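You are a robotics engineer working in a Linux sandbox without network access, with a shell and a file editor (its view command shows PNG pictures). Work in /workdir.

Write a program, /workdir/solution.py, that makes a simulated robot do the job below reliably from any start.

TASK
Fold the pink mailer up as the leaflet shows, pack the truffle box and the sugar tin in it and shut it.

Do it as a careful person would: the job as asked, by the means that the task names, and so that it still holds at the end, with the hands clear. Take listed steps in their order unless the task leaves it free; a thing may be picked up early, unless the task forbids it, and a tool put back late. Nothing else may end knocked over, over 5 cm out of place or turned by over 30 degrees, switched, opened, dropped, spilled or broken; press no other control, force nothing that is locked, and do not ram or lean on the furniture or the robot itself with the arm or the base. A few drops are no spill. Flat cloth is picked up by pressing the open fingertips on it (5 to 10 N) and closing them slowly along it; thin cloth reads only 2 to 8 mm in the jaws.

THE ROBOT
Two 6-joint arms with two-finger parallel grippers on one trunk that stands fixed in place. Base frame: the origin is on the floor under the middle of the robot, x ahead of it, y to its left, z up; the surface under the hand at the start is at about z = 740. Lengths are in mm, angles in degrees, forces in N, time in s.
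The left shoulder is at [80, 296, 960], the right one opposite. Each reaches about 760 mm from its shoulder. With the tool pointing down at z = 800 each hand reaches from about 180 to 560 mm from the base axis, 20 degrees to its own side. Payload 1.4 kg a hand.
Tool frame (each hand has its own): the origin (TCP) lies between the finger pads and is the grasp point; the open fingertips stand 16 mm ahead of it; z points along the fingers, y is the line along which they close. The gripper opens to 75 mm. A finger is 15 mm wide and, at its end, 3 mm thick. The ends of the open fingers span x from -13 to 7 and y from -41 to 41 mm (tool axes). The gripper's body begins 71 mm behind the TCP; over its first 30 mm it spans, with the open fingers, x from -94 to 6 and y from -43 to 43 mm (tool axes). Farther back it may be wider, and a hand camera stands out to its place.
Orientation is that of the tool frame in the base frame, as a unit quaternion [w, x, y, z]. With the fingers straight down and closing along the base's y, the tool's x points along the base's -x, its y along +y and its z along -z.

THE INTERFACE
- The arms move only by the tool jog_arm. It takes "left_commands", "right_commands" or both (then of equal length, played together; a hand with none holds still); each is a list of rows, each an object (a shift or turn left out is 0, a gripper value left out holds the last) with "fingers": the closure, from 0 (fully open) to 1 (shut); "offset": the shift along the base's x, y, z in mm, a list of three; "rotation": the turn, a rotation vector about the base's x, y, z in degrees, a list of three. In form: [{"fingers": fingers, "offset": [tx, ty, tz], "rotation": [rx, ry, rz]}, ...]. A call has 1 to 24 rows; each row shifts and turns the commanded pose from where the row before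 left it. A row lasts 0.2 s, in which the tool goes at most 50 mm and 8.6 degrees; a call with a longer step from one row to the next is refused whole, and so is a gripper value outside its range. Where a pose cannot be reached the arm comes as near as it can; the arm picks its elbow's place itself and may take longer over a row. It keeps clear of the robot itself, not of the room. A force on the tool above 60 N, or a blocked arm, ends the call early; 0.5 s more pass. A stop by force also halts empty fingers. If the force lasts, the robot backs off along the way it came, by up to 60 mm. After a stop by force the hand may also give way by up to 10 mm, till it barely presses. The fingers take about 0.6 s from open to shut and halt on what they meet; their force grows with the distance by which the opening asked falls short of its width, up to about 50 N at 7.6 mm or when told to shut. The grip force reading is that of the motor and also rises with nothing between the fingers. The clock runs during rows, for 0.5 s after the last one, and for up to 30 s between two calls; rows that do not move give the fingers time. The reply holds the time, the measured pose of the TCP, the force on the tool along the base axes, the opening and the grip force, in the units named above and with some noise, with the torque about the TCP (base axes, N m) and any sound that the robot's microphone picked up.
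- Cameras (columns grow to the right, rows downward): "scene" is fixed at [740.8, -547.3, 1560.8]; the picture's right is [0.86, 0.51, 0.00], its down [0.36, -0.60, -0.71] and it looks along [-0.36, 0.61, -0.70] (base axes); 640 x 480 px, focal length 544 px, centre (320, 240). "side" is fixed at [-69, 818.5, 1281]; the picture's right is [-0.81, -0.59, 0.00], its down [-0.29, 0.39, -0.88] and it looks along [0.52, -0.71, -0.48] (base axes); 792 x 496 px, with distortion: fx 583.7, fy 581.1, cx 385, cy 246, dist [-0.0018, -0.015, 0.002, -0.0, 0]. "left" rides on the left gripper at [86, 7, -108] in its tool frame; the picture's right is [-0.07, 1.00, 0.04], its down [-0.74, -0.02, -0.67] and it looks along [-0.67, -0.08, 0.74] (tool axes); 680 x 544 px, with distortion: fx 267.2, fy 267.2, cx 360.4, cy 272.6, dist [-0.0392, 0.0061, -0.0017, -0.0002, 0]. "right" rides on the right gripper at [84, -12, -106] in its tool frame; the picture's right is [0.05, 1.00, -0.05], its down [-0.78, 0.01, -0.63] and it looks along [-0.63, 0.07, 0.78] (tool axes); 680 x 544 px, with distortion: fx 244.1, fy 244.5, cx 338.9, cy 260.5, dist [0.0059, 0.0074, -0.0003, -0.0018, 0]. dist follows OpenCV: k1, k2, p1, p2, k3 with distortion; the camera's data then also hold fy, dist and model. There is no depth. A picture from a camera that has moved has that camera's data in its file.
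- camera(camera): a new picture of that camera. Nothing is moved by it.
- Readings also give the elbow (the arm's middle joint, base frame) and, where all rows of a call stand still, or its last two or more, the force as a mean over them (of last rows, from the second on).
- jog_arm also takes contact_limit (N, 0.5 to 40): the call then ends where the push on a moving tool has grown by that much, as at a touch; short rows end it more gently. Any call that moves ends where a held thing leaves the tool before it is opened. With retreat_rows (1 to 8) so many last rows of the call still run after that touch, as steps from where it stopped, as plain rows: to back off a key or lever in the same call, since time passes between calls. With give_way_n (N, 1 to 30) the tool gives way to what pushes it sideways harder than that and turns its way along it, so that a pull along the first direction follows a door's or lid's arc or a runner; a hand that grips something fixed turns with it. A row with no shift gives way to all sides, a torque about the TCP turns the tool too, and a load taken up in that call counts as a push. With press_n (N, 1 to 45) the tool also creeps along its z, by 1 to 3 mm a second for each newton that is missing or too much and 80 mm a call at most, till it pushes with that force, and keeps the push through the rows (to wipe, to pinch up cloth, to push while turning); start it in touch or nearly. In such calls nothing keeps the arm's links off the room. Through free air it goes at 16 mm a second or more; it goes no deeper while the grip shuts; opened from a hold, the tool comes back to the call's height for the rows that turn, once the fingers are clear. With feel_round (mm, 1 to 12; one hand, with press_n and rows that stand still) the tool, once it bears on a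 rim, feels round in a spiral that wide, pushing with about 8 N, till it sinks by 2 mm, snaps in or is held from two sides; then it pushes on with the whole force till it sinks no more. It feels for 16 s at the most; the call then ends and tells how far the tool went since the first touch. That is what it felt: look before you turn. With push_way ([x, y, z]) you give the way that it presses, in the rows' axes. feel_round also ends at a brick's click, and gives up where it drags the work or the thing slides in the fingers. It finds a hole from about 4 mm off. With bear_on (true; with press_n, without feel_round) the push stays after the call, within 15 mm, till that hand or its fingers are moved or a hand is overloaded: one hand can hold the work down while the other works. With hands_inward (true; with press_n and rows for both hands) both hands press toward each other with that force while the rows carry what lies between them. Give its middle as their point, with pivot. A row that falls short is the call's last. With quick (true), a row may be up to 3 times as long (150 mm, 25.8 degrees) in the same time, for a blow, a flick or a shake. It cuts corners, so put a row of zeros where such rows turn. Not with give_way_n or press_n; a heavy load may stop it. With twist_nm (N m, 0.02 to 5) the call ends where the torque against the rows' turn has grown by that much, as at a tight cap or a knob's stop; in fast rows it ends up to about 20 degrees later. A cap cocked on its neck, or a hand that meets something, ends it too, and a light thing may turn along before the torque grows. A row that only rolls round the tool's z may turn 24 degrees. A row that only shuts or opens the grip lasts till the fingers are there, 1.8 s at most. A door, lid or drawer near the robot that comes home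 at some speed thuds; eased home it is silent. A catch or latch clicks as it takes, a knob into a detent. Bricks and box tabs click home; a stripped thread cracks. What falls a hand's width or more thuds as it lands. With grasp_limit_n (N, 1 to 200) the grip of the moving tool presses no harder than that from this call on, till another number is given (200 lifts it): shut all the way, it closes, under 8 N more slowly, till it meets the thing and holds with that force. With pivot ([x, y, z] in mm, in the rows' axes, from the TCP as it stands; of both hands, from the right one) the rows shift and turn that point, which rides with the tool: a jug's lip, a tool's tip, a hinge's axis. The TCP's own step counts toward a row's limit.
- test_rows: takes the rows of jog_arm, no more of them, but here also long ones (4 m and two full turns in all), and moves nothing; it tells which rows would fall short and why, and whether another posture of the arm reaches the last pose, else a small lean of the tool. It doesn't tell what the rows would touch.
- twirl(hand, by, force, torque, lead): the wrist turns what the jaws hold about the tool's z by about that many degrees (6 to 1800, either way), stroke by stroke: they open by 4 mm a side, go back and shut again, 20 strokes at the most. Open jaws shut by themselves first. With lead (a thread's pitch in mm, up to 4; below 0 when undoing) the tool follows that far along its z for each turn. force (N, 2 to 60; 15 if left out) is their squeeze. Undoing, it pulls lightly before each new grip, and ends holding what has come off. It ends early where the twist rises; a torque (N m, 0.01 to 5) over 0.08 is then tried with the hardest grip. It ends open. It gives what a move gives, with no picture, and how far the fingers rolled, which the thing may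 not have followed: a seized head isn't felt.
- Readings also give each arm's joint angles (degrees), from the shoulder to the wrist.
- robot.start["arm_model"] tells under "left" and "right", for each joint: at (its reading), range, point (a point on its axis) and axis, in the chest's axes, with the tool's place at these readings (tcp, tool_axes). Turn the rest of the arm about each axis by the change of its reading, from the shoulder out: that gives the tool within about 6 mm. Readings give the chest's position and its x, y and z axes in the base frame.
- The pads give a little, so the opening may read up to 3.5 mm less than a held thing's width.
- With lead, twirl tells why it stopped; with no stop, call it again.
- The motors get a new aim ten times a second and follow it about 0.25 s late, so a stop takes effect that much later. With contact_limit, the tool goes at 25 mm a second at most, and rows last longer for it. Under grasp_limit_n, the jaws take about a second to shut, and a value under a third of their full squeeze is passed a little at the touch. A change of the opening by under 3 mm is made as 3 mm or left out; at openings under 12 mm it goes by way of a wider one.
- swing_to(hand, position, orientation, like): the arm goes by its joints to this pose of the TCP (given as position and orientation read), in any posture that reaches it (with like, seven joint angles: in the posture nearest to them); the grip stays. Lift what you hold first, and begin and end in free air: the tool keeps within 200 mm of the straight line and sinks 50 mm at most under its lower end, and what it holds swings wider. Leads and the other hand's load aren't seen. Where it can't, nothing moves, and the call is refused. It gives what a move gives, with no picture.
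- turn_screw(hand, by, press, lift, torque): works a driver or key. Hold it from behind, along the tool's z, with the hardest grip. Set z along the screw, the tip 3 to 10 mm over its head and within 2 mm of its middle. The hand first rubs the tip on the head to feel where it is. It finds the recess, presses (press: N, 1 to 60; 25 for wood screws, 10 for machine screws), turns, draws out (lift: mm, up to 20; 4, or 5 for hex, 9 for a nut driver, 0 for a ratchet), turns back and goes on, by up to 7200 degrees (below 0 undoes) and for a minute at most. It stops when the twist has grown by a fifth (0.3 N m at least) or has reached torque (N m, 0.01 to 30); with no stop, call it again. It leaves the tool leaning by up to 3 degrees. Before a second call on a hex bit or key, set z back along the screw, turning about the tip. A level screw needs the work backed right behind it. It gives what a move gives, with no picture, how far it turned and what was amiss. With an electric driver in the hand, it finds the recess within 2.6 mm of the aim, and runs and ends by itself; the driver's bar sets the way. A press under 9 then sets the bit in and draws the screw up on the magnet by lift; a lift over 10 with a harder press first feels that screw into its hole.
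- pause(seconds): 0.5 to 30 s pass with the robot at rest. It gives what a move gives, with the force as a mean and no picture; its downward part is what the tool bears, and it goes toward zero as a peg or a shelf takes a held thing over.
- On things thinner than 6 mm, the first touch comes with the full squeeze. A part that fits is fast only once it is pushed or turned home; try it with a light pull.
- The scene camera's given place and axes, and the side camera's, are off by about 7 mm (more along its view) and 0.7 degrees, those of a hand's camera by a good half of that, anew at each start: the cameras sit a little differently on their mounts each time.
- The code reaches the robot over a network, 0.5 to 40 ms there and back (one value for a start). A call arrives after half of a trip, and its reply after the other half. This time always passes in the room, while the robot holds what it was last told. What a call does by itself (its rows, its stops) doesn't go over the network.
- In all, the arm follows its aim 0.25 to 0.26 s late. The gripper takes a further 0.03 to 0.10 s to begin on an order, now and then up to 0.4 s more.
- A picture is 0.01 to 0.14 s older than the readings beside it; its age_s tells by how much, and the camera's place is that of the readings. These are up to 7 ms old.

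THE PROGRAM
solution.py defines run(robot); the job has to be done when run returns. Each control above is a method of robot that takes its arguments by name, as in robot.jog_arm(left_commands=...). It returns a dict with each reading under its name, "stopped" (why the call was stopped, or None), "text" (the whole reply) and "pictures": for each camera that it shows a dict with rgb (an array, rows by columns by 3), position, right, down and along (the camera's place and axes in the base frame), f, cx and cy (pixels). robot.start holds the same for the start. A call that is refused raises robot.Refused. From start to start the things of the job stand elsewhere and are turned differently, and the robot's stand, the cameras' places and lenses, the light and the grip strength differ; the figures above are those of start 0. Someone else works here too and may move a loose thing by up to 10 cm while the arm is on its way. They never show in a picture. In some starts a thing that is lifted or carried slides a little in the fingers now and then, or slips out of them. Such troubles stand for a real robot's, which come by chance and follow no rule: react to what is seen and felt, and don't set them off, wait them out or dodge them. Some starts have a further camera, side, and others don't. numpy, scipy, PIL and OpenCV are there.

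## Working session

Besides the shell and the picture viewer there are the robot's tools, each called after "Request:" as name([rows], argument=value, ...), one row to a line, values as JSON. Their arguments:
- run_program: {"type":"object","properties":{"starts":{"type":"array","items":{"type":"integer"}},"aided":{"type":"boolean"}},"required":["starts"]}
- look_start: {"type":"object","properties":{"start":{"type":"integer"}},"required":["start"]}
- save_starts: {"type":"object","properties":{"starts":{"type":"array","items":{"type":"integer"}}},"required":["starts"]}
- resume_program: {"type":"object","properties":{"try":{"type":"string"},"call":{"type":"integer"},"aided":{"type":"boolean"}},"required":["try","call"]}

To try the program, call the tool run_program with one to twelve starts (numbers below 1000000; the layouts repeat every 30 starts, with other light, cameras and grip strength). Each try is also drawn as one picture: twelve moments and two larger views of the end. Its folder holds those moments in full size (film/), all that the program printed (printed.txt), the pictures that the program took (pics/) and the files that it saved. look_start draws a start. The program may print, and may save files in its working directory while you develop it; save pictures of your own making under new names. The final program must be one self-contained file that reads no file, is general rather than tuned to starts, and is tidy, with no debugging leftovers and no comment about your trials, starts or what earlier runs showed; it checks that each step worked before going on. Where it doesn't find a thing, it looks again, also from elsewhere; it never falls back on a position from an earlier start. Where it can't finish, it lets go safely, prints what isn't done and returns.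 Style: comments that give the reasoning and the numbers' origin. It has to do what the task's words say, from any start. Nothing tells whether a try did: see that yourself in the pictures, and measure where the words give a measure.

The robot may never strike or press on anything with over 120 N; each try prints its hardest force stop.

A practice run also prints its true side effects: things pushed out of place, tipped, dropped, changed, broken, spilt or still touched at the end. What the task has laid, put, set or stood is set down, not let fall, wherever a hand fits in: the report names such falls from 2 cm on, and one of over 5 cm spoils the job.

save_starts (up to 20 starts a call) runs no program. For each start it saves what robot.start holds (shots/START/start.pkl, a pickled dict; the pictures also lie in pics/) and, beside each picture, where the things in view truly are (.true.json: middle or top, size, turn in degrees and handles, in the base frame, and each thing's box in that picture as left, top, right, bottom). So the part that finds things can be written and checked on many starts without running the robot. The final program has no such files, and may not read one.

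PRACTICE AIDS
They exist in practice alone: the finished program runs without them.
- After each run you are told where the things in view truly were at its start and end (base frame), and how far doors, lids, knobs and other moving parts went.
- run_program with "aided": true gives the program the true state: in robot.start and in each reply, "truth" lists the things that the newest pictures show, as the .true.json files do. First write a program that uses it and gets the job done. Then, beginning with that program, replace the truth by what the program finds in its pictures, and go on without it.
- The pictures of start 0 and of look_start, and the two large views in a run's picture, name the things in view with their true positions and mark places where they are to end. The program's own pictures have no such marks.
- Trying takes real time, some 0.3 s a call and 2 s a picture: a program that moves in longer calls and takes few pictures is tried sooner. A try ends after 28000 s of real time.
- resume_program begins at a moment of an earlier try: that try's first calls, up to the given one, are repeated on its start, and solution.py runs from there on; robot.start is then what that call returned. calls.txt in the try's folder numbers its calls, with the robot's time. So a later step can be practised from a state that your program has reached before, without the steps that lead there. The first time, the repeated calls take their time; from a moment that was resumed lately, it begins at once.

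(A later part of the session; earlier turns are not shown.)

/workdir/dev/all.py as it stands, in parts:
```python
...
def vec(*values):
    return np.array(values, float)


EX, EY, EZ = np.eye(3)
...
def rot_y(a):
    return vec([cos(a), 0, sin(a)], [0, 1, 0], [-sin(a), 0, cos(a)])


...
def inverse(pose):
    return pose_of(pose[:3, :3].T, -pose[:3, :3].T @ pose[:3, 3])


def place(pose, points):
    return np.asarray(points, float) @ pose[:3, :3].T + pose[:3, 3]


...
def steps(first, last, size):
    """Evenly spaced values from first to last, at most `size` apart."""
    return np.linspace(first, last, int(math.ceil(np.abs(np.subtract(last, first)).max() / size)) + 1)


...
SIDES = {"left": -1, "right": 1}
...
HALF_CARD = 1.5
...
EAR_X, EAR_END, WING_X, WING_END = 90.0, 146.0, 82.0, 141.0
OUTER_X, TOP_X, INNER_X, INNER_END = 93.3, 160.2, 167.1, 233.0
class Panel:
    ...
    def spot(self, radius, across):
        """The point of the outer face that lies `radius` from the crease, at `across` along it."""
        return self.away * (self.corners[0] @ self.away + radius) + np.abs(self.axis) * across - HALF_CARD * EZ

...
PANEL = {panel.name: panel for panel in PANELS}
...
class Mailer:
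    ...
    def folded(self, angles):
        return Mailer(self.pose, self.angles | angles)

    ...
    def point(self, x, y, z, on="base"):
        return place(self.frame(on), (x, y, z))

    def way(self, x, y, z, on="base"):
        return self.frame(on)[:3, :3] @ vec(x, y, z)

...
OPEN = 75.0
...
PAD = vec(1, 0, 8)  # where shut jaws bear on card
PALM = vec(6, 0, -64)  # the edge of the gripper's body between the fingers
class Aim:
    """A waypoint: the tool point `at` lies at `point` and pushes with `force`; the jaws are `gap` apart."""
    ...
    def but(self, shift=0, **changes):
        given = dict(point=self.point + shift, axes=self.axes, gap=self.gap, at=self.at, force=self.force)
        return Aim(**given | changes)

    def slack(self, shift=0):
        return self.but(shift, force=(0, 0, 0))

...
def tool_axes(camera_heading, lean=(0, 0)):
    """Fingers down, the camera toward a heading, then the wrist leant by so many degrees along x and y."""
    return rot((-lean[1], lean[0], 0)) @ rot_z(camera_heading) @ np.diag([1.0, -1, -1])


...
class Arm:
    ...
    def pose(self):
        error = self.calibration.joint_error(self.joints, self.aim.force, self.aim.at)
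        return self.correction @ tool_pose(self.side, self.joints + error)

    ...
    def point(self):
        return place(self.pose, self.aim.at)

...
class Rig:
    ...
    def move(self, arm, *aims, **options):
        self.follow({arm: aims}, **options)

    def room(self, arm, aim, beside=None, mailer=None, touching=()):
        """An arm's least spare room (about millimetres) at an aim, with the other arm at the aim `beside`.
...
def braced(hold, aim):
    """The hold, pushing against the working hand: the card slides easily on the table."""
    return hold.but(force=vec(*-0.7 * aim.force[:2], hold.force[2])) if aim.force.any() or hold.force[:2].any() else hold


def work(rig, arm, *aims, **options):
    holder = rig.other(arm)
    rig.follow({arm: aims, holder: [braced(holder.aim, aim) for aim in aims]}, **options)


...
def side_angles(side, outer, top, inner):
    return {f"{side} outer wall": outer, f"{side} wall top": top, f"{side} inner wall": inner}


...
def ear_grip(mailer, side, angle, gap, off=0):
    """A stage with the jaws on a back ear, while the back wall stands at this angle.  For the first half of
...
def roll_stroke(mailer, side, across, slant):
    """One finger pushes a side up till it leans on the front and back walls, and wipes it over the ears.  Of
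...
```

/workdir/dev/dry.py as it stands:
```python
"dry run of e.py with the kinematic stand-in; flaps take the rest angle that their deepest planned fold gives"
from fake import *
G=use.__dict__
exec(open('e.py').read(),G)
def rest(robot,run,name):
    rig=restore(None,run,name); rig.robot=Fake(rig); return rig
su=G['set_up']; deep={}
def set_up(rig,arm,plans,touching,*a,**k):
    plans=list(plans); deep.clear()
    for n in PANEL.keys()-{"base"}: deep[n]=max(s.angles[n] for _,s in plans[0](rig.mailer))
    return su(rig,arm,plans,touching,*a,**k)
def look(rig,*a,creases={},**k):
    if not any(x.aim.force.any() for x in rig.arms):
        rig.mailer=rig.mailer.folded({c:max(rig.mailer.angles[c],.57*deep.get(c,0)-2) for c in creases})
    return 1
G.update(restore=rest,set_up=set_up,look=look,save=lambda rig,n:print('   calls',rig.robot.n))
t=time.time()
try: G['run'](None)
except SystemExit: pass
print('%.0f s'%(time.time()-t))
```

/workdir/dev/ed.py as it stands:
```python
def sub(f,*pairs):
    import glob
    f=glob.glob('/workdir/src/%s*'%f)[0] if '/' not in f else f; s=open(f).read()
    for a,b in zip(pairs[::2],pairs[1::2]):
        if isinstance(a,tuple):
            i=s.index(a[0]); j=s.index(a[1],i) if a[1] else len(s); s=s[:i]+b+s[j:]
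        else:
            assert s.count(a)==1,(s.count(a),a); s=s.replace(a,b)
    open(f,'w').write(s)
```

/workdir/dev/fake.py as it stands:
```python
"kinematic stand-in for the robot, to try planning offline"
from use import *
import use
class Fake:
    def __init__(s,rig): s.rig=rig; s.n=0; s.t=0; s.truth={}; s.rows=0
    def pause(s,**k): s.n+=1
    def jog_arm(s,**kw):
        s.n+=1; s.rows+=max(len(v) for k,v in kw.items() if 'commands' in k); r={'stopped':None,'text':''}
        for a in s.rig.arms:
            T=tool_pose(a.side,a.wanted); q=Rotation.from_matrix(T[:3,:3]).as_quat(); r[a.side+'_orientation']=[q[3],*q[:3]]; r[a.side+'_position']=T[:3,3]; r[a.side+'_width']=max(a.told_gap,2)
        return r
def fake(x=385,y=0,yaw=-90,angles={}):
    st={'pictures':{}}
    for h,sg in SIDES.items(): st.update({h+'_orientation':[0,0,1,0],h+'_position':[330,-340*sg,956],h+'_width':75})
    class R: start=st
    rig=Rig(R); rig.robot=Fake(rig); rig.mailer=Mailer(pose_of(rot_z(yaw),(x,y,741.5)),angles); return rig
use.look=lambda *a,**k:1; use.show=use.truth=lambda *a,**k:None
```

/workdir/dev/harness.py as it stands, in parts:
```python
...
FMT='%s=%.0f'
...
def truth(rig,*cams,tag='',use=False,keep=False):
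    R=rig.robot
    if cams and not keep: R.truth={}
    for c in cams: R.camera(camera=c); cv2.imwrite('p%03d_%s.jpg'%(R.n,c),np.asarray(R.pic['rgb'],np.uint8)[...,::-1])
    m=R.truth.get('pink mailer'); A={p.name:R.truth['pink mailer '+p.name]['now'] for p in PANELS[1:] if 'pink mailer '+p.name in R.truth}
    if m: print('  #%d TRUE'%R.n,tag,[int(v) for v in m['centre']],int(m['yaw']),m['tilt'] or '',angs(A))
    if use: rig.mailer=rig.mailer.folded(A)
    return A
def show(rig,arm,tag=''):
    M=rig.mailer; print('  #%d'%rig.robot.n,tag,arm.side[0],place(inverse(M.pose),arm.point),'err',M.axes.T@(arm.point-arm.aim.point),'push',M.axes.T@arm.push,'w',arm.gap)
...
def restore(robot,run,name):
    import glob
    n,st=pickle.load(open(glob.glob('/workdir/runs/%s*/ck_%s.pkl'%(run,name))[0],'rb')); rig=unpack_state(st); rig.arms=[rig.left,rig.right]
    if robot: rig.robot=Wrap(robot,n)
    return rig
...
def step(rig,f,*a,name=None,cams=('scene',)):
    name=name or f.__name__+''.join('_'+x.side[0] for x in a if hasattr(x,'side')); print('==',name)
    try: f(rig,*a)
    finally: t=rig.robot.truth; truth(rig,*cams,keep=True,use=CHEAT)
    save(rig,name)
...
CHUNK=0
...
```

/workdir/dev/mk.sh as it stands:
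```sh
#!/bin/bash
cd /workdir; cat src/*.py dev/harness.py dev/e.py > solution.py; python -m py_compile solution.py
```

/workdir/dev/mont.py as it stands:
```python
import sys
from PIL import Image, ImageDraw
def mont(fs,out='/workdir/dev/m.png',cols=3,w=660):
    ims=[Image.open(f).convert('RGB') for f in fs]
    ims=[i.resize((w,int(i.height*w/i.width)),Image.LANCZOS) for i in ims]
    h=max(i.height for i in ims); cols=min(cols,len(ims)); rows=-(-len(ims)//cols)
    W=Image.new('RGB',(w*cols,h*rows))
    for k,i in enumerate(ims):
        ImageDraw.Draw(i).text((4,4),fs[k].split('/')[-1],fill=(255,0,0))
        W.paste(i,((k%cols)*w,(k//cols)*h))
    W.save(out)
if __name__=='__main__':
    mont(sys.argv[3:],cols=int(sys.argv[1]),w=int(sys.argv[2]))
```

```bash
cd /workdir/dev; cat > e.py <<'EOF'
CHEAT=True; VERBOSE=False
def main(robot):
    global CHUNK
    rig=restore(robot,'051_start21','crease_back_ear_r'); L,R=rig.arms; M=rig.mailer
    step(rig,crease_front_ear,L)
    step(rig,crease_front_ear,R)
    step(rig,crease_side,L)
    step(rig,crease_side,R)
    step(rig,raise_side,R)
    step(rig,raise_back_wall,L)
    step(rig,plumb_front_wall,R)
    step(rig,roll_side,R)
    step(rig,latch_side,R)
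    step(rig,let_go,L)
    if not robot: rig.mailer=rig.mailer.folded({'left back ear':85})
    step(rig,raise_side,L)
    step(rig,roll_side,L)
    step(rig,latch_side,L)
    step(rig,let_go,R)
EOF
python dry.py
```

```text
== crease_front_ear_l
   {'name': 'left front ear', 'last': 150, 'radius': 40, 'across': -100, 'slant': 15, 'camera_side': -1} [130.   0.] [-4.6 -1.  -8.8]
   calls 11
== crease_front_ear_r
   room 6
   ('1', '6 r own [ 27  23 122  38  12 115]') [-130.    0.] [ 4.6 -1.1 -8.8]
   {'name': 'right front ear', 'last': 150, 'radius': 40, 'across': -100, 'slant': 8, 'camera_side': -1} [-130.    0.] [ 4.6 -1.1 -8.8]
   calls 22
== crease_side_l
   {'name': 'left inner wall', 'last': 66, 'across': 0, 'pitch': 0} [20.  0.] [-1.7  2.  -9.7]
   calls 33
== crease_side_r
   {'name': 'right inner wall', 'last': 66, 'across': 0, 'pitch': 0} [-20.   0.] [ 1.7  1.9 -9.7]
   calls 44
== raise_side_r
   {'side': 'right', 'last': 88, 'lean': 25, 'slant': 10} [-45.  24.] [ 3.9  5.1 -7.7]
   calls 56
== raise_back_wall_l
   room 5
   ('above', '5 arms link-3 link-1') [-0. 12.] [-3.1  3.6 -8.8]
   {'side': 'left'} [-0. 12.] [-3.1  3.6 -8.8]
   calls 70
== plumb_front_wall_r
   {'side': 'right', 'lean': 10} [-105.5   22.3] [ 2.5  5.7 -7.8]
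   calls 74
== roll_side_r
   {'side': 'right', 'across': 20, 'slant': 42} [-105.5   22.3] [ 2.5  5.7 -7.8]
   calls 79
== latch_side_r
   calls 83
== let_go_l
   calls 84
== raise_side_l
   room 4
   ('0', '4 l own [ 29  23 153 -22 -60  -5]') [20. 12.] [-1.5  6.2 -7.7]
   {'side': 'left', 'last': 88, 'lean': 5, 'slant': 32} [20. 12.] [-1.5  6.2 -7.7]
   calls 96
== roll_side_l
   room -15
   ('9', '-15 r liw f(-82,-58); 0 r fw h(-6,-68)') [-0.  0.] [-5.9  2.6 -7.7]
FAIL Trouble('the hands find no room') [('step', 71), ('roll_side', 1339), ('set_up', 11), ('set_up', 1020), ('choose', 970)]
10 s
```

```bash
cd /workdir/dev; python - <<'EOF'
from ed import sub
sub('i_',"(mailer.angles[ear], 90, 90, 68)","(mailer.angles[ear], 90, 90, EARTO)","ear: 68}","ear: EARTO}",
"""    aims = set_up(rig, arm, plans, [*walls, f"{arm.side} front ear", f"{arm.side} back ear"])
""","""    aims = set_up(rig, arm, plans, side_panels(arm.side), wall_holds)
""")
sub('h_',"def coarse_first(stroke):",'''def side_panels(side):
    return [f"{side} {part}" for part in ("outer wall", "wall top", "inner wall", "front ear", "back ear")]


def wall_holds(rig, arm, stages):
    """Holds on a finished side wall, which is 9.5 mm thick: the jaws grip it lightly and the palm bears on it."""
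    for slant in (40, 45):
        hold = Aim(rig.mailer.point(EAR_X * arm.sign, -45, WALL_HEIGHT), rig.mailer.axes @ tool_axes(-90, (0, -slant)),
                   7, PALM, -12 * EZ)
        yield hold.slack(70 * EZ - 30 * hold.axes[:, 2]).but(gap=44), hold


def coarse_first(stroke):''',
"yield from (rig.room(holder, braced(astride, aim), None, state) for aim, state in stages)",
"""held = side_panels(holder.side) if hold.gap != above.gap else ()
            yield from (rig.room(holder, braced(astride, aim).but(8 * EZ * bool(held)), None, state) for aim, state in stages)""")
sub('b_',"OUTER_X, TOP_X,","WALL_HEIGHT = 68.5\nOUTER_X, TOP_X,")
EOF
cat > e.py <<'EOF'
CHEAT=True; VERBOSE=False; EARTO=112
def main(robot):
    global CHUNK
    rig=restore(robot,'051_start21','crease_back_ear_r'); L,R=rig.arms; M=rig.mailer
    step(rig,crease_front_ear,L)
    step(rig,crease_front_ear,R)
    step(rig,crease_side,L)
    step(rig,crease_side,R)
    step(rig,raise_side,L)
    step(rig,raise_side,R)
    step(rig,raise_back_wall,L)
    step(rig,plumb_front_wall,R)
    step(rig,roll_side,R)
    step(rig,latch_side,R)
    step(rig,let_go,L)
    if not robot: rig.mailer=rig.mailer.folded({'left back ear':85})
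    step(rig,roll_side,L)
    step(rig,latch_side,L)
    step(rig,let_go,R)
EOF
python dry.py | tail -n +15
```

```text
== raise_side_l
   {'side': 'left', 'last': 88, 'lean': 25, 'slant': 10} [45. 24.] [-3.7  5.2 -7.7]
   calls 57
== raise_side_r
   {'side': 'right', 'last': 88, 'lean': 25, 'slant': 32} [-70.  12.] [ 2.7  3.8 -8.8]
   calls 70
== raise_back_wall_l
   room 5
   ('above', '5 arms link-3 link-1') [-0. 12.] [-3.1  3.6 -8.8]
   {'side': 'left'} [-0. 12.] [-3.1  3.6 -8.8]
   calls 84
== plumb_front_wall_r
   room -16
   ('0', '-16 arms f(-82,-58) link-1; -6 l l f(-82,-58); -5 l lbe f(-21,-10)') [-73.9  22.3] [-2.5  5.7 -7.8]
FAIL Trouble('the hands find no room') [('step', 71), ('plumb_front_wall', 1319), ('set_up', 11), ('set_up', 1033), ('choose', 970)]
9 sTraceback (most recent call last):
  File "<stdin>", line 22, in <module>
  File "/workdir/dev/ed.py", line 8, in sub
    assert s.count(a)==1,(s.count(a),a); s=s.replace(a,b)
           ^^^^^^^^^^^^^
AssertionError: (2, 'OUTER_X, TOP_X,')
```

```bash
cd /workdir/dev; python - <<'EOF'
from ed import sub
sub('b_',"OUTER_X, TOP_X, INNER_X, INNER_END =","WALL_HEIGHT = 68.5\nOUTER_X, TOP_X, INNER_X, INNER_END =")
sub('i_',('def ear_grip','def pull_stroke'),'''def ear_grip(mailer, side, angle, gap, off=0):
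    """A stage with the jaws on a back ear, while the back wall stands at this angle.  For the first half
    of the way the ear swivels in the grip; then the hand turns with it, away from the lid."""
    ear = f"{side} back ear"
    state = mailer.folded({"back wall": angle, ear: np.interp(angle, (10, 45), (mailer.angles[ear], 90))})
    axes = mailer.axes @ tool_axes(-90, (0, -max(0, angle - 48)))
    point = state.point(*PANEL[ear].spot(41, 102) + HALF_CARD * EZ, on=ear)
    return Aim(point - off * axes[:, 2], axes, gap, PAD), state


''',", ear: EARTO}","}")
EOF
python dry.py | tail -n +21
```

```text
== raise_back_wall_l
   {'side': 'left'} [-0. 12.] [-3.1  3.6 -8.8]
   calls 84
== plumb_front_wall_r
   {'side': 'right', 'lean': 22} [-89.7  21.2] [ 0.   6.2 -7.9]
   calls 88
== roll_side_r
   {'side': 'right', 'across': 20, 'slant': 42} [-89.7  21.2] [ 0.   6.2 -7.9]
   calls 93
== latch_side_r
   calls 97
== let_go_l
   calls 98
== roll_side_l
   room -0
   ('0', '-10 r rbe f(-27,-18); -9 r rfe f(2,-4); -5 r rwt h(-6,-68)') [ 90. -45.] [ 0.   6.4 -7.7]
   {'side': 'left', 'across': 20, 'slant': 42} [ 90. -45.] [ 0.   6.4 -7.7]
   travel l -5 ends 24 33 at 2/35 22 arms link-1 link-1
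   calls 104
== latch_side_l
   calls 108
== let_go_r
   calls 109
12 s
```

```bash
cd /workdir/dev; sed -i 's/; EARTO=112//' e.py; ./mk.sh
```

```text
(no output)
```

Request:
resume_program(try="051_start21", call=143, aided=true)

```text
start 21: the program crashed; ended at 555 s after 142 calls; force stops 0; side effects: gift front is still touched; picture: runs/063_start21/film.png
truly, at the start (base frame, mm): pink mailer middle [382.0, 38.0, 747.0], turned -86.0 degrees; truffle box middle [544.0, 301.0, 755.0], turned 23.0 degrees; pink mailer inside top [386.0, 38.0, 748.0], turned -86.0 degrees; sugar tin middle [346.0, -356.0, 754.0], turned 160.0 degrees; pink mailer right front ear middle [300.0, -85.0, 747.0], turned to -0.0 degrees (shut 90.0, open 0.0); pink mailer right wall top middle [394.0, -126.0, 746.0], turned to 0.0 degrees (shut 90.0, open 0.0); pink mailer right outer wall middle [392.0, -89.0, 747.0], turned to -0.0 degrees (shut 90.0, open 0.0); pink mailer right inner wall middle [397.0, -162.0, 746.0], turned to 0.0 degrees (shut 90.0, open 0.0); copper post middle [259.0, 445.0, 776.0], turned 49.0 degrees; copper post middle [250.0, 502.0, 776.0], turned -23.0 degrees; copper post middle [292.0, 380.0, 776.0], turned -50.0 degrees; pink mailer front wall middle [290.0, 30.0, 747.0], turned to 0.0 degrees (shut 90.0, open 0.0); copper post middle [254.0, 605.0, 776.0], turned -49.0 degrees; pink mailer right back ear middle [482.0, -71.0, 747.0], turned to -0.0 degrees (shut 90.0, open 0.0); pink mailer back wall middle [474.0, 45.0, 747.0], turned to 0.0 degrees (shut 90.0, open 0.0); napkin holder middle [477.0, 493.0, 760.0], turned -79.0 degrees
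truly, at the end (base frame, mm): pink mailer middle [385.0, 37.0, 766.0], turned -85.0 degrees; truffle box middle [544.0, 301.0, 755.0], turned 23.0 degrees; pink mailer inside top [389.0, 37.0, 766.0], turned -85.0 degrees; sugar tin middle [346.0, -356.0, 754.0], turned 160.0 degrees; pink mailer left front ear middle [356.0, 125.0, 810.0], turned to 87.5 degrees (shut 90.0, open 0.0); pink mailer left outer wall middle [383.0, 153.0, 790.0], turned to 48.5 degrees (shut 90.0, open 0.0); pink mailer right front ear middle [372.0, -56.0, 810.0], turned to 88.3 degrees (shut 90.0, open 0.0); pink mailer right inner wall middle [420.0, -66.0, 837.0], turned to 47.4 degrees (shut 90.0, open 0.0); pink mailer left wall top middle [390.0, 178.0, 816.0], turned to 4.2 degrees (shut 90.0, open 0.0); pink mailer left inner wall middle [401.0, 187.0, 849.0], turned to 25.9 degrees (shut 90.0, open 0.0); pink mailer right wall top middle [416.0, -96.0, 819.0], turned to 52.2 degrees (shut 90.0, open 0.0); pink mailer right outer wall middle [404.0, -77.0, 791.0], turned to 51.1 degrees (shut 90.0, open 0.0); pink mailer front wall middle [339.0, 32.0, 818.0], turned to 86.0 degrees (shut 90.0, open 0.0); pink mailer left back ear middle [457.0, 133.0, 780.0], turned to 90.1 degrees (shut 90.0, open 0.0); pink mailer right back ear middle [473.0, -46.0, 780.0], turned to 88.6 degrees (shut 90.0, open 0.0); pink mailer back wall middle [473.0, 45.0, 755.0], turned to 34.1 degrees (shut 90.0, open 0.0)
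truly, parts that move: pink mailer right front ear turns from 90 (shut) to 0 (open) degrees: -0 at the start, -42.2 to 150.1 on the way, 88.3 at the end; pink mailer right wall top turns from 90 (shut) to 0 (open) degrees: 0 at the start, 0 to 90 on the way, 52.2 at the end; pink mailer right outer wall turns from 90 (shut) to 0 (open) degrees: -0 at the start, -0 to 90.4 on the way, 51.1 at the end; pink mailer right inner wall turns from 90 (shut) to 0 (open) degrees: 0 at the start, 0 to 78.4 on the way, 47.4 at the end; pink mailer front wall turns from 90 (shut) to 0 (open) degrees: 0 at the start, 0 to 96.3 on the way, 86 at the end; pink mailer right back ear turns from 90 (shut) to 0 (open) degrees: -0 at the start, -0 to 101.3 on the way, 88.6 at the end; pink mailer back wall turns from 90 (shut) to 0 (open) degrees: 0 at the start, 0 to 90.6 on the way, 34.1 at the end; pink mailer left back ear turns from 90 (shut) to 0 (open) degrees: 97.7 at the start, 89.9 to 97.7 on the way, 90.1 at the end
25 TRUE  [381, 38, 747] -86  fw=92 lfe=88 lbe=98 low=49 lwt=4 liw=26 rfe=88 rbe=101 rwt=2 riw=28
CK raise_side_l call 225 t 436
== raise_side_r
   {'side': 'right', 'last': 88, 'lean': 25, 'slant': 32} [-70.  12.] [ 2.7  3.8 -8.8]
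  #243 TRUE  [381, 38, 746] -85  fw=92 lfe=88 lbe=98 low=49 lwt=4 liw=26 rfe=88 rbe=101 row=50 rwt=3 riw=28
CK raise_side_r call 243 t 474
== raise_back_wall_l
   {'side': 'left'} [ 0. 12.] [-3.   3.6 -8.8]
  #257  l [-92.1  50.5  59.5] err [-2.1 -6.8  0.2] push [  0.1   0.6 -10.4] w 2.8
  #258 TRUE  [381, 38, 747] -85  fw=91 bw=50 tf=-1 lfe=88 lbe=90 low=49 lwt=4 liw=26 rfe=88 rbe=101
  #260  l [-90.9  18.3  44.5] err [-2.7 -0.9 -0.7] push [ 0.5  0.3 -8.3] w 2.8
  #261 TRUE  [381, 38, 746] -85  fw=92 bw=85 tf=-1 lfe=88 lbe=90 low=49 lwt=4 liw=26 rfe=88 rbe=101
CK raise_back_wall_l call 261 t 510
== plumb_front_wall_r
   {'side': 'right', 'lean': 22} [-88.2  19.2] [ 0.1  6.  -8. ]
  #265  r [ 56.1 -61.8  54.2] err [ 1.1 -0.9 -0.8] push [-0.   0.2  0. ] w 2.6
  #266 TRUE  [381, 38, 747] -85  fw=87 bw=85 lfe=88 lbe=90 low=49 lwt=4 liw=26 rfe=88 rbe=101 row=50 rwt=3
  #268 TRUE  [381, 38, 746] -85  fw=87 bw=85 lfe=88 lbe=90 low=49 lwt=4 liw=26 rfe=88 rbe=101 row=50 rwt=3 riw=28
CK plumb_front_wall_r call 268 t 521
== roll_side_r
   {'side': 'right', 'across': 20, 'slant': 42} [-86.9  18.2] [ 0.  6. -8.]
  #274  r [80.9  3.4 41.4] err [  3.7 -16.6 -19.1] push [ 3.3 -2.5 -4.5] w 44.0
  #275 TRUE  [380, 37, 746] -86  bw=86 lfe=88 lbe=90 low=49 lwt=4 liw=26 rfe=89 rbe=89 row=89 rwt=90 riw=74
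  #277 TRUE  [381, 37, 746] -85  fw=86 bw=86 lfe=88 lbe=90 low=49 lwt=4 liw=26 rfe=90 rbe=90 row=90 rwt=87 riw=78
CK roll_side_r call 277 t 546
== latch_side_r
  #279  r [ 86.1 -49.4  74.6] err [-2.9 -3.1 -2.3] push [  0.7  -1.1 -17.1] w 24.0
  #280  r [ 86.  -48.6  73.1] err [-3.  -2.3 -3.8] push [  0.2  -2.3 -21.7] w 24.4
  #282 TRUE  [381, 37, 746] -85  fw=86 bw=86 lfe=88 lbe=90 low=49 lwt=4 liw=26 rfe=88 rbe=90 row=51 rwt=52 riw=48
CK latch_side_r call 282 t 553
== let_go_l
  #284 TRUE  [385, 37, 766] -85 20 fw=86 bw=34 lfe=88 lbe=90 low=48 lwt=4 liw=26 rfe=88 rbe=89 row=51 rwt=52 riw=47
CK let_go_l call 284 t 555
== roll_side_l
   room -20
   ('0', '-16 r riw f(-46,-37); -3 r rfe h(-6,-68)') [ 90. -45.] [-0.   7.1 -7.1]
  #285 TRUE  [385, 37, 766] -85 20 fw=86 bw=34 lfe=88 lbe=90 low=48 lwt=4 liw=26 rfe=88 rbe=89 row=51 rwt=52 riw=47
FAIL Trouble('the hands find no room') [('step', 1444), ('roll_side', 1351), ('set_up', 1034), ('choose', 971)]
```

```bash
cd /workdir/runs/063_start21; head -20 printed.txt; grep -v "joints allow\|taken" texts.txt | tail; ls p2[67]* p28*; cd ../../dev; python mont.py 2 600 ../runs/063_start21/p275_right.jpg ../runs/063_start21/p277_scene.jpg
```

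```text
== crease_front_ear_l
   {'name': 'left front ear', 'last': 150, 'radius': 40, 'across': -100, 'slant': 15, 'camera_side': -1} [130.   0.] [-4.6 -1.  -8.8]
  #152  l [-132.4  -57.4   38.8] err [-2.4 -2.2 -2.1] push [ 0.8  0.2 -0.5] w 2.0
  #154  l [-52.5 -37.   37.4] err [ 2.8  0.6 -2.8] push [-0.5  0.2  0.9] w 2.0
  #155 TRUE  [382, 38, 746] -85  fw=92 lfe=149 lbe=98 rfe=-42 rbe=101
  #160 TRUE  [382, 38, 747] -85  fw=92 lfe=88 lbe=98 rfe=-42 rbe=101
CK crease_front_ear_l call 160 t 302
== crease_front_ear_r
   room 5
   ('1', '5 r own [ 27  20 126  33  11 116]') [-130.    0.] [ 4.5  1.3 -8.8]
   {'name': 'right front ear', 'last': 150, 'radius': 40, 'across': -100, 'slant': 8, 'camera_side': -1} [-130.    0.] [ 4.5  1.3 -8.8]
  #168  r [132.9 -58.7  40. ] err [ 2.9 -1.1 -1. ] push [-1.1  0.4 -1.9] w 2.0
  #170  r [ 53.5 -37.6  39.7] err [-1.9 -0.1 -0.5] push [0.3 0.  0.2] w 2.0
  #171 TRUE  [381, 38, 747] -85  fw=92 lfe=88 lbe=98 rfe=150 rbe=101
  #176 TRUE  [381, 38, 747] -85  fw=92 lfe=88 lbe=98 rfe=88 rbe=101
CK crease_front_ear_r call 176 t 341
== crease_side_l
   {'name': 'left inner wall', 'last': 66, 'across': 0, 'pitch': 0} [20. -0.] [-1.7  2.  -9.7]
  #183  l [-232.9   -1.    -1.4] err [ 0.1 -1.   1.7] push [ 7.7  0.2 -4. ] w 36.7
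  #191 TRUE  [381, 38, 746] -85  fw=92 lfe=88 lbe=98 lwt=3 liw=26 rfe=88 rbe=101
p261_scene.jpg
p266_right.jpg
p268_scene.jpg
p275_right.jpg
p277_scene.jpg
p282_scene.jpg
p284_scene.jpg
p285_scene.jpg
```

View /workdir/dev/m.png

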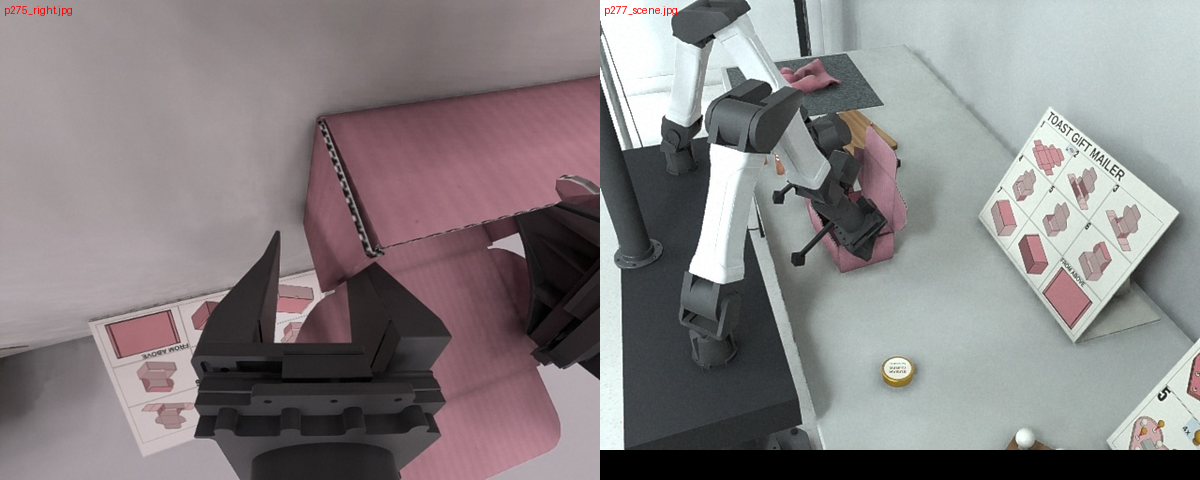

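```bash
cd /workdir/dev; cat > e.py <<'EOF'
CHEAT=True; VERBOSE=False; FMT='%s=%.1f'
QUIET='lfe lbe rfe rbe low lwt liw'.split()
def main(robot):
    rig=restore(robot,'063_start21','roll_side_r'); L,R=rig.arms; M=rig.mailer
    def rep(): show(rig,R,'%.0f'%R.told_gap); truth(rig,'right')
    rep()
    a=R.aim.slack(); print(place(inverse(M.pose),place(R.pose,PALM)),place(inverse(M.pose),place(a.pose,PALM)),M.axes.T@R.pose[:3,2]*100)
    rig.move(R,a.but(gap=6),rest=3); rep()
    rig.move(R,a.but(gap=6,force=4*EZ),rest=1); rep()
    for l in (5,10):
        rig.move(R,a.but(gap=6,axes=M.axes@rot_y(l)@tool_axes(-90,(0,-42)))); rep()
EOF
./mk.sh
```

```text
(no output)
```

Request:
resume_program(try="063_start21", call=277, aided=true)

```text
start 21: the program ran to its end; ended at 551 s after 9 calls; force stops 0; side effects: gift left back ear is still touched; gift right side is still touched; gift right inner is still touched; picture: runs/064_start21/film.png
truly, at the start (base frame, mm): pink mailer middle [382.0, 38.0, 747.0], turned -86.0 degrees; truffle box middle [544.0, 301.0, 755.0], turned 23.0 degrees; pink mailer inside top [386.0, 38.0, 748.0], turned -86.0 degrees; sugar tin middle [346.0, -356.0, 754.0], turned 160.0 degrees; pink mailer right front ear middle [300.0, -85.0, 747.0], turned to -0.0 degrees (shut 90.0, open 0.0); pink mailer right wall top middle [394.0, -126.0, 746.0], turned to 0.0 degrees (shut 90.0, open 0.0); pink mailer right outer wall middle [392.0, -89.0, 747.0], turned to -0.0 degrees (shut 90.0, open 0.0); pink mailer right inner wall middle [397.0, -162.0, 746.0], turned to 0.0 degrees (shut 90.0, open 0.0); copper post middle [259.0, 445.0, 776.0], turned 49.0 degrees; copper post middle [250.0, 502.0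, 776.0], turned -23.0 degrees; copper post middle [292.0, 380.0, 776.0], turned -50.0 degrees; pink mailer front wall middle [290.0, 30.0, 747.0], turned to 0.0 degrees (shut 90.0, open 0.0); copper post middle [254.0, 605.0, 776.0], turned -49.0 degrees; pink mailer right back ear middle [482.0, -71.0, 747.0], turned to -0.0 degrees (shut 90.0, open 0.0); pink mailer back wall middle [474.0, 45.0, 747.0], turned to 0.0 degrees (shut 90.0, open 0.0); napkin holder middle [477.0, 493.0, 760.0], turned -79.0 degrees
truly, at the end (base frame, mm): pink mailer middle [388.0, 36.0, 748.0], turned -84.0 degrees; truffle box middle [544.0, 301.0, 755.0], turned 23.0 degrees; pink mailer inside top [392.0, 37.0, 750.0], turned -84.0 degrees; sugar tin middle [346.0, -356.0, 754.0], turned 160.0 degrees; pink mailer right outer wall middle [398.0, -57.0, 780.0], turned to 90.0 degrees (shut 90.0, open 0.0); pink mailer right inner wall middle [397.0, -51.0, 783.0], turned to 112.2 degrees (shut 90.0, open 0.0); pink mailer left back ear middle [412.0, 129.0, 784.0], turned to 88.8 degrees (shut 90.0, open 0.0); pink mailer right front ear middle [363.0, -58.0, 780.0], turned to 89.6 degrees (shut 90.0, open 0.0); pink mailer left outer wall middle [376.0, 151.0, 776.0], turned to 48.7 degrees (shut 90.0, open 0.0); pink mailer right wall top middle [397.0, -55.0, 815.0], turned to 67.7 degrees (shut 90.0, open 0.0); pink mailer right back ear middle [432.0, -50.0, 780.0], turned to 89.6 degrees (shut 90.0, open 0.0); pink mailer left front ear middle [344.0, 122.0, 784.0], turned to 87.5 degrees (shut 90.0, open 0.0); pink mailer left wall top middle [373.0, 174.0, 804.0], turned to 4.2 degrees (shut 90.0, open 0.0); pink mailer left inner wall middle [372.0, 182.0, 839.0],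 turned to 25.9 degrees (shut 90.0, open 0.0); pink mailer left lid wing middle [442.0, 147.0, 875.0], turned to 0.2 degrees (shut 90.0, open 0.0); pink mailer back wall middle [448.0, 42.0, 782.0], turned to 86.9 degrees (shut 90.0, open 0.0)
truly, parts that move: pink mailer right front ear turns from 90 (shut) to 0 (open) degrees: -0 at the start, -42.2 to 150.1 on the way, 89.6 at the end; pink mailer right wall top turns from 90 (shut) to 0 (open) degrees: 0 at the start, 0 to 90 on the way, 67.7 at the end; pink mailer right outer wall turns from 90 (shut) to 0 (open) degrees: -0 at the start, -0 to 90.4 on the way, 90 at the end; pink mailer right inner wall turns from 90 (shut) to 0 (open) degrees: 0 at the start, 0 to 112.2 on the way, 112.2 at the end; pink mailer front wall turns from 90 (shut) to 0 (open) degrees: 0 at the start, 0 to 96.3 on the way, 86.3 at the end; pink mailer right back ear turns from 90 (shut) to 0 (open) degrees: -0 at the start, -0 to 101.3 on the way, 89.6 at the end; pink mailer back wall turns from 90 (shut) to 0 (open) degrees: 0 at the start, 0 to 90.6 on the way, 86.9 at the end; pink mailer left back ear turns from 90 (shut) to 0 (open) degrees: 97.7 at the start, 87.8 to 97.7 on the way, 88.8 at the end
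  #277 12 r [78.8  2.7 14.3] err [ -6.1 -17.3  -6.6] push [ 2.9  2.  -4.8] w 22.9
  #278 TRUE  [381, 37, 746] -85  fw=86.3 row=89.7 rwt=87.0 riw=78.2
[ 89.  -46.3  77. ] [ 90.8 -33.5  80.4] [ -5.3  61.4 -78.8]
  #279 6 r [80.1  3.4 14.7] err [ -4.8 -16.6  -6.2] push [2.5 2.6 1.1] w 21.6
  #280 TRUE  [382, 37, 748] -85 1 fw=86.3 row=89.8 rwt=83.2 riw=83.3
  #281 6 r [86.7 12.7 19.4] err [ 1.8 -7.3 -1.5] push [-0.7  3.   0.7] w 8.6
  #282 TRUE  [389, 39, 750] -82 2 bw=86.7 row=90.0 rwt=69.3 riw=110.8
  #283 6 r [87.2 10.7 14. ] err [ 2.3 -9.3 -6.9] push [-1.2  2.1 -2.6] w 9.0
  #284 TRUE  [387, 38, 747] -83  bw=86.8 row=90.0 rwt=68.7 riw=111.4
  #285 6 r [88.7 10.3 14.5] err [ 3.8 -9.7 -6.4] push [-4.   5.1 -7.1] w 9.8
  #286 TRUE  [388, 36, 748] -84 1 bw=86.9 row=90.0 rwt=67.7 riw=112.2
```

```bash
cd /workdir/dev
python - <<'EOF'
from ed import sub
sub('h_',('def wall_holds','def coarse_first'),'''def wall_grip(mailer, side, gap, lift=0, lean=0):
    """Jaws astride a side wall, the outer finger along its outside, the palm just on its top."""
    sign = SIDES[side]
    return Aim(mailer.point(sign * (OUTER_X + HALF_CARD), -46, 72 + lift),
               mailer.axes @ rot_y(sign * lean) @ tool_axes(-90, (0, -40)), gap, PALM - sign * max(gap, ROLLED_WALL) / 2 * EY)


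def wall_holds(rig, arm, stages):
    """The hold on a finished side wall."""
    hold = wall_grip(rig.mailer, arm.side, ROLLED_WALL - 2.5).but(force=-12 * EZ)
    yield hold.slack(70 * EZ - 30 * hold.axes[:, 2]).but(gap=44), hold


''')
sub('b_',"WALL_HEIGHT = 68.5\n","WALL_HEIGHT, ROLLED_WALL = 68.5, 9.4\n")
sub('i_',('def roll_stroke',None),'''def roll_stroke(mailer, side, across, slant):
    """One finger pushes a side up till it leans on the front and back walls, and wipes it over the ears.  Of
    the two creases there, the one that gives first takes the whole bend; a push close above them makes that
    the lower one."""
    walls = outer, top, name = list(side_angles(side, 0, 0, 0))
    sign, first = SIDES[side], vec(*(mailer.angles[wall] for wall in walls))

    def stage(angles, off=(0, 0)):
        state, fold = mailer.folded(side_angles(side, *angles)), angles[1] + angles[2]
        lean = np.interp(sum(angles), (80, 190, 270), (35, 28, 0))
        point = state.point(*PANEL[name].spot(9 + off[0], across) - off[1] * EZ, on=name)
        gap = np.interp(fold, (100, 132), (OPEN, 44))
        inward = np.interp(angles[0] + angles[1] - first[1], (first[0], 95, 107, 150, 175), (0, 1.5, 3.5, 1.5, 0))
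        down = np.interp(angles[1] - first[1], (0, 5, 17, 60), (0, 1, 7, 11))
        return Aim(point, mailer.axes @ rot_y(sign * lean) @ tool_axes(-90, (0, -slant)), gap, (6, sign * gap / 2, 16),
                   mailer.way(-sign * inward, 0, -down)), state

    corners = [first, vec(90, first[1] + 5, first[2] + 8), vec(90, 20, first[2] + 16), vec(90, 92, first[2] + 12)]
    return [stage(first, (70, 18)), stage(first, (0, 18)), stage(first),
            *(stage(angles) for leg in zip(corners, corners[1:]) for angles in steps(*leg, 8)[1:])]


def roll_side(rig, arm):
    plans = (partial(roll_stroke, side=arm.side, across=across, slant=slant) for across in (20, 14) for slant in (45, 42))
    work(rig, arm, *set_up(rig, arm, plans, side_panels(arm.side), wall_holds), speed=16, rest=3)
    show(rig, arm); truth(rig, arm.side)
    grip = partial(wall_grip, rig.mailer, arm.side)
    # The tabs have to ride over the base, which lifts the inner wall by 2 mm.  The pads do not slide, so
    # they have to close a little uphill.
    work(rig, arm, grip(44, 4, 12), grip(34, 4, -3), speed=10)
    show(rig, arm); truth(rig, arm.side)
    work(rig, arm, grip(12, 4, -3), grip(0, 4), speed=3, rest=2)
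    show(rig, arm); truth(rig, arm.side)
    rig.mailer = rig.mailer.folded(side_angles(arm.side, 90, 90, 90))


def latch_side(rig, arm):
    """The jaws lightly hold the rolled wall together while the palm presses on it till both tabs click home."""
    palm, heard = wall_grip(rig.mailer, arm.side, 0), rig.clicks
    rig.move(arm, palm.but(force=-6 * EZ), rest=3, grasp_limit_n=5)
    for force in (14, 20, 26):
        rig.move(arm, palm.but(force=rig.mailer.way(-arm.sign * force / 15, 0, -force)))
        show(rig, arm); truth(rig, arm.side)
        if rig.clicks >= heard + 2:
            break
    free = palm.but(gap=44)
    rig.move(arm, palm, free, free, free.but(10 * EZ), free.but(70 * EZ - 30 * free.axes[:, 2]), grasp_limit_n=200)
''')
EOF
cat > e.py <<'EOF'
CHEAT=True; VERBOSE=False
QUIET='rfe rbe'.split()
def main(robot):
    rig=restore(robot,'063_start21','plumb_front_wall_r'); L,R=rig.arms; M=rig.mailer
    step(rig,roll_side,R)
    step(rig,latch_side,R)
    step(rig,let_go,L)
    step(rig,roll_side,L)
    step(rig,latch_side,L)
    step(rig,let_go,R)
EOF
python dry.py; ./mk.sh
```

```text
== roll_side_r
   {'side': 'right', 'across': 20, 'slant': 45} [-86.9  18.2] [ 0.  6. -8.]
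   calls 6
== latch_side_r
   calls 11
== let_go_l
   calls 12
== roll_side_l
   room 2
   ('0', '-9 r rbe f(-24,-14); -4 r riw f(0,-23); -3 r rwt f(-4,-48)') [ 94.8 -46. ] [-0.   6.4 -7.7]
   {'side': 'left', 'across': 20, 'slant': 42} [ 94.8 -46. ] [-0.   6.4 -7.7]
   calls 19
== latch_side_l
   calls 24
== let_go_r
   calls 25
2 s
```

Request:
resume_program(try="063_start21", call=268, aided=true)

```text
start 21: the program crashed; ended at 553 s after 23 calls; force stops 0; side effects: gift right inner is still touched; picture: runs/065_start21/film.png
truly, at the start (base frame, mm): pink mailer middle [382.0, 38.0, 747.0], turned -86.0 degrees; truffle box middle [544.0, 301.0, 755.0], turned 23.0 degrees; pink mailer inside top [386.0, 38.0, 748.0], turned -86.0 degrees; sugar tin middle [346.0, -356.0, 754.0], turned 160.0 degrees; pink mailer right front ear middle [300.0, -85.0, 747.0], turned to -0.0 degrees (shut 90.0, open 0.0); pink mailer right wall top middle [394.0, -126.0, 746.0], turned to 0.0 degrees (shut 90.0, open 0.0); pink mailer right outer wall middle [392.0, -89.0, 747.0], turned to -0.0 degrees (shut 90.0, open 0.0); pink mailer right inner wall middle [397.0, -162.0, 746.0], turned to 0.0 degrees (shut 90.0, open 0.0); copper post middle [259.0, 445.0, 776.0], turned 49.0 degrees; copper post middle [250.0, 502.0, 776.0], turned -23.0 degrees; copper post middle [292.0, 380.0, 776.0], turned -50.0 degrees; pink mailer front wall middle [290.0, 30.0, 747.0], turned to 0.0 degrees (shut 90.0, open 0.0); copper post middle [254.0, 605.0, 776.0], turned -49.0 degrees; pink mailer right back ear middle [482.0, -71.0, 747.0], turned to -0.0 degrees (shut 90.0, open 0.0); pink mailer back wall middle [474.0, 45.0, 747.0], turned to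 0.0 degrees (shut 90.0, open 0.0); napkin holder middle [477.0, 493.0, 760.0], turned -79.0 degrees
truly, at the end (base frame, mm): pink mailer middle [385.0, 59.0, 747.0], turned -90.0 degrees; truffle box middle [544.0, 301.0, 755.0], turned 23.0 degrees; pink mailer inside top [389.0, 59.0, 748.0], turned -90.0 degrees; sugar tin middle [346.0, -356.0, 754.0], turned 160.0 degrees; pink mailer right inner wall middle [385.0, -28.0, 848.0], turned to 32.3 degrees (shut 90.0, open 0.0); pink mailer right wall top middle [385.0, -45.0, 816.0], turned to 6.1 degrees (shut 90.0, open 0.0); pink mailer left front ear middle [349.0, 150.0, 781.0], turned to 87.3 degrees (shut 90.0, open 0.0); pink mailer left outer wall middle [385.0, 175.0, 771.0], turned to 47.2 degrees (shut 90.0, open 0.0); pink mailer right outer wall middle [385.0, -39.0, 780.0], turned to 81.5 degrees (shut 90.0, open 0.0); pink mailer right front ear middle [349.0, -32.0, 781.0], turned to 88.3 degrees (shut 90.0, open 0.0); pink mailer left wall top middle [385.0, 200.0, 798.0], turned to 4.2 degrees (shut 90.0, open 0.0); pink mailer left inner wall middle [385.0, 209.0, 833.0], turned to 25.9 degrees (shut 90.0, open 0.0); pink mailer front wall middle [322.0, 59.0, 780.0], turned to 84.3 degrees (shut 90.0, open 0.0); pink mailer left back ear middle [453.0, 145.0, 787.0], turned to 97.2 degrees (shut 90.0, open 0.0); pink mailer right back ear middle [453.0, -26.0, 787.0], turned to 101.0 degrees (shut 90.0, open 0.0); pink mailer back wall middle [470.0, 59.0, 767.0], turned to 37.7 degrees (shut 90.0, open 0.0)
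truly, parts that move: pink mailer right front ear turns from 90 (shut) to 0 (open) degrees: -0 at the start, -42.2 to 150.1 on the way, 88.3 at the end; pink mailer right wall top turns from 90 (shut) to 0 (open) degrees: 0 at the start, 0 to 15.9 on the way, 6.1 at the end; pink mailer right outer wall turns from 90 (shut) to 0 (open) degrees: -0 at the start, -0 to 91.6 on the way, 81.5 at the end; pink mailer right inner wall turns from 90 (shut) to 0 (open) degrees: 0 at the start, 0 to 54.7 on the way, 32.3 at the end; pink mailer front wall turns from 90 (shut) to 0 (open) degrees: 0 at the start, 0 to 96.3 on the way, 84.3 at the end; pink mailer right back ear turns from 90 (shut) to 0 (open) degrees: -0 at the start, -0 to 129.1 on the way, 101 at the end; pink mailer back wall turns from 90 (shut) to 0 (open) degrees: 0 at the start, 0 to 90.6 on the way, 37.7 at the end; pink mailer left back ear turns from 90 (shut) to 0 (open) degrees: 97.7 at the start, 89.9 to 97.7 on the way, 97.2 at the end
== roll_side_r
   {'side': 'right', 'across': 20, 'slant': 45} [-86.9  18.2] [ 0.  6. -8.]
  #273  r [120.3 -34.9   7.7] err [ 41.7 -54.9 -54.1] push [-2.2  1.7 -5.8] w 44.0
  #274 TRUE  [381, 38, 747] -86  bw=85 lfe=88 lbe=90 low=49 lwt=4 liw=26 row=80 rwt=3 riw=29
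  #275  r [119.1 -59.9  80.9] err [ 24.3 -13.9   4.9] push [-5.4  5.4 -8.3] w 33.4
  #276 TRUE  [391, 70, 746] -84  bw=87 lfe=88 lbe=96 low=49 lwt=4 liw=26 row=92 rwt=14 riw=29
  #277  r [ 99.8 -51.6  74.9] err [ 5.  -5.6 -1.1] push [-1.   1.9 -1.9] w 0.0
  #278 TRUE  [391, 69, 746] -84  bw=87 lfe=88 lbe=95 low=49 lwt=4 liw=26 row=91 rwt=8 riw=36
  #279 TRUE  [391, 69, 746] -84  bw=87 lfe=88 lbe=95 low=49 lwt=4 liw=26 row=91 rwt=8 riw=36
CK roll_side_r call 279 t 544
== latch_side_r
  #281  r [ 98.2 -57.   65.1] err [  3.4 -11.   -6.9] push [  0.6   0.8 -11.3] w 0.0
  #282 TRUE  [390, 68, 747] -84  bw=87 lfe=88 lbe=95 low=49 lwt=4 liw=26 row=91 rwt=16 riw=52
  #283  r [ 97.8 -56.6  65.7] err [  3.  -10.6  -6.3] push [  0.2   0.6 -17.8] w 0.0
  #284 TRUE  [390, 68, 746] -84  bw=87 lfe=88 lbe=95 low=49 lwt=4 liw=26 row=91 rwt=16 riw=52
  #285  r [ 97.  -56.9  65.5] err [  2.2 -10.9  -6.5] push [ -0.1  -0.1 -23.5] w 0.0
  #286 TRUE  [390, 68, 747] -84  bw=87 lfe=88 lbe=95 low=49 lwt=4 liw=26 row=91 rwt=16 riw=52
  #288 TRUE  [384, 69, 746] -87  bw=87 lfe=87 lbe=98 low=48 lwt=4 liw=26 row=78 rwt=5 riw=29
CK latch_side_r call 288 t 550
== let_go_l
  #290 TRUE  [385, 59, 747] -90  fw=84 bw=38 lfe=87 lbe=97 low=47 lwt=4 liw=26 row=82 rwt=6 riw=32
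CK let_go_l call 290 t 553
== roll_side_l
   room -17
   ('0', '-32 r riw f(-82,-58); -22 r rwt f(-4,-48); -22 r row f(-4,-48)') [ 94.8 -46. ] [-0.   6.4 -7.7]
  #291 TRUE  [385, 59, 747] -90  fw=84 bw=38 lfe=87 lbe=97 low=47 lwt=4 liw=26 row=82 rwt=6 riw=32
FAIL Trouble('the hands find no room') [('step', 1447), ('roll_side', 1354), ('set_up', 1039), ('choose', 971)]
```

```bash
cd /workdir/runs; for r in 03[5-9]* 04[0-9]* 05[2-9]*; do echo "$r: $(grep -o 'row=[-0-9.]* rwt=[-0-9.]* riw=[-0-9.]*\|rwt=[-0-9.]* riw=[-0-9.]*' $r/printed.txt | sed 's/r[a-z]*=//g; s/\.[0-9]//g; s/ /,/g' | uniq | tr '\n' ' ' | cut -c1-260)"; done; for r in 04[3-9]*; do echo $r $(grep -h "radius, lean\|radius = " $r/solution.py | cut -c1-150); done
```

```text
035_start21: 
036_start21: 
037_start21: 
038_start21: 
039_start21: 3,2,1 11,11 16,20 16,36 1,17 10,33 16,50 4,16,70 3,16,94 2,15,120 14,144 13,152 12,152 5,90 
040_start21: 62,15 80,14 48,1 40,42,-2 77,34,-2 92,26,-4 43,48,1 59,68,3 64,96,4 65,99,1 65,98,2 57,95,8 54,71,4 
041_start21: 
042_start21: 3,47 50,3,48 52,4,50 70,5,55 80,8,69 84,10,83 86,11,100 89,11,116 90,18,131 90,50,126 90,55,124 90,30,72 
043_start21: 90,28,72 90,29,72 89,34,75 88,23,114 90,35,119 89,38,117 52,26,72 52,26,76 49,30,88 40,34,86 20,42,121 21,44,133 18,44,138 28,42,137 
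044_start21: 73,7,66 81,10,78 87,12,88 87,12,89 87,12,91 
045_start21: 58,4,51 74,7,65 81,10,83 84,12,109 86,-2,126 90,39,129 90,40,129 
046_start21: 68,5,55 80,9,81 86,4,121 90,45,128 90,45,127 90,58,120 90,59,119 90,63,116 90,65,114 90,65,115 
047_start21: 2,28 50,3,26 62,3,26 90,9,39 90,17,64 90,16,116 90,18,130 90,43,123 90,55,122 90,57,123 
048_start21: 52,4,26 78,4,26 91,14,40 91,28,42 91,38,53 90,63,60 88,66,83 89,64,104 90,65,113 90,65,115 
049_start21: 52,3,26 78,3,26 91,14,40 91,38,45 91,66,50 88,72,68 89,66,101 90,64,107 90,65,112 90,65,115 
052_start21: 2,31 50,3,30 52,3,30 73,3,30 90,9,39 90,25,55 90,69,55 88,77,66 89,73,97 90,72,100 90,69,110 90,73,107 
053_start21: 90,73,108 90,73,107 
054_start21: 90,73,107 90,74,106 90,75,105 90,76,104 90,74,106 90,73,107 90,75,105 90,74,105 
055_start21: 90,69,107 90,72,108 90,72,107 
056_start21: 50,3,30 90,69,108 90,71,109 90,65,99 90,64,91 
057_start21: 50,3,30 90,70,104 90,72,108 90,69,109 90,66,88 
058_start21: 
059_start21: 50,3,30 89,77,91 90,69,110 90,70,110 88,63,90 88,62,90 
043_start21 radius = int(330 / MAP_CELL) radius, lean = np.interp(fold, (60, 120), (42, 45)), np.interp(outer + fold, (90, 200, 270), (25, 12, 0))
044_start21 radius = int(330 / MAP_CELL) radius, lean = np.interp(fold, (60, 120), (44, 48)), np.interp(outer + fold, (90, 200, 270), (25, 15, 0))
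045_start21 radius = int(330 / MAP_CELL) radius, lean = np.interp(fold, (60, 120), (42, 46)), np.interp(outer + fold, (90, 190, 270), (25, 28, 0))
046_start21 radius = int(330 / MAP_CELL) radius, lean = np.interp(fold, (60, 120), (42, 46)), np.interp(outer + fold, (90, 190, 270), (25, 28, 0))
047_start21 radius = int(330 / MAP_CELL) radius, lean = np.interp(fold, (50, 130, 160), (20, 36, 46)), np.interp(sum(angles), (80, 190, 270), (35, 28, 0))
048_start21 radius = int(330 / MAP_CELL) radius, lean = np.interp(fold, (110, 130, 160), (8, 20, 46)), np.interp(sum(angles), (80, 190, 270), (35, 28, 0))
049_start21 radius = int(330 / MAP_CELL) radius, lean = np.interp(fold, (130, 160), (9, 46)), np.interp(sum(angles), (80, 190, 270), (35, 28, 0))
```

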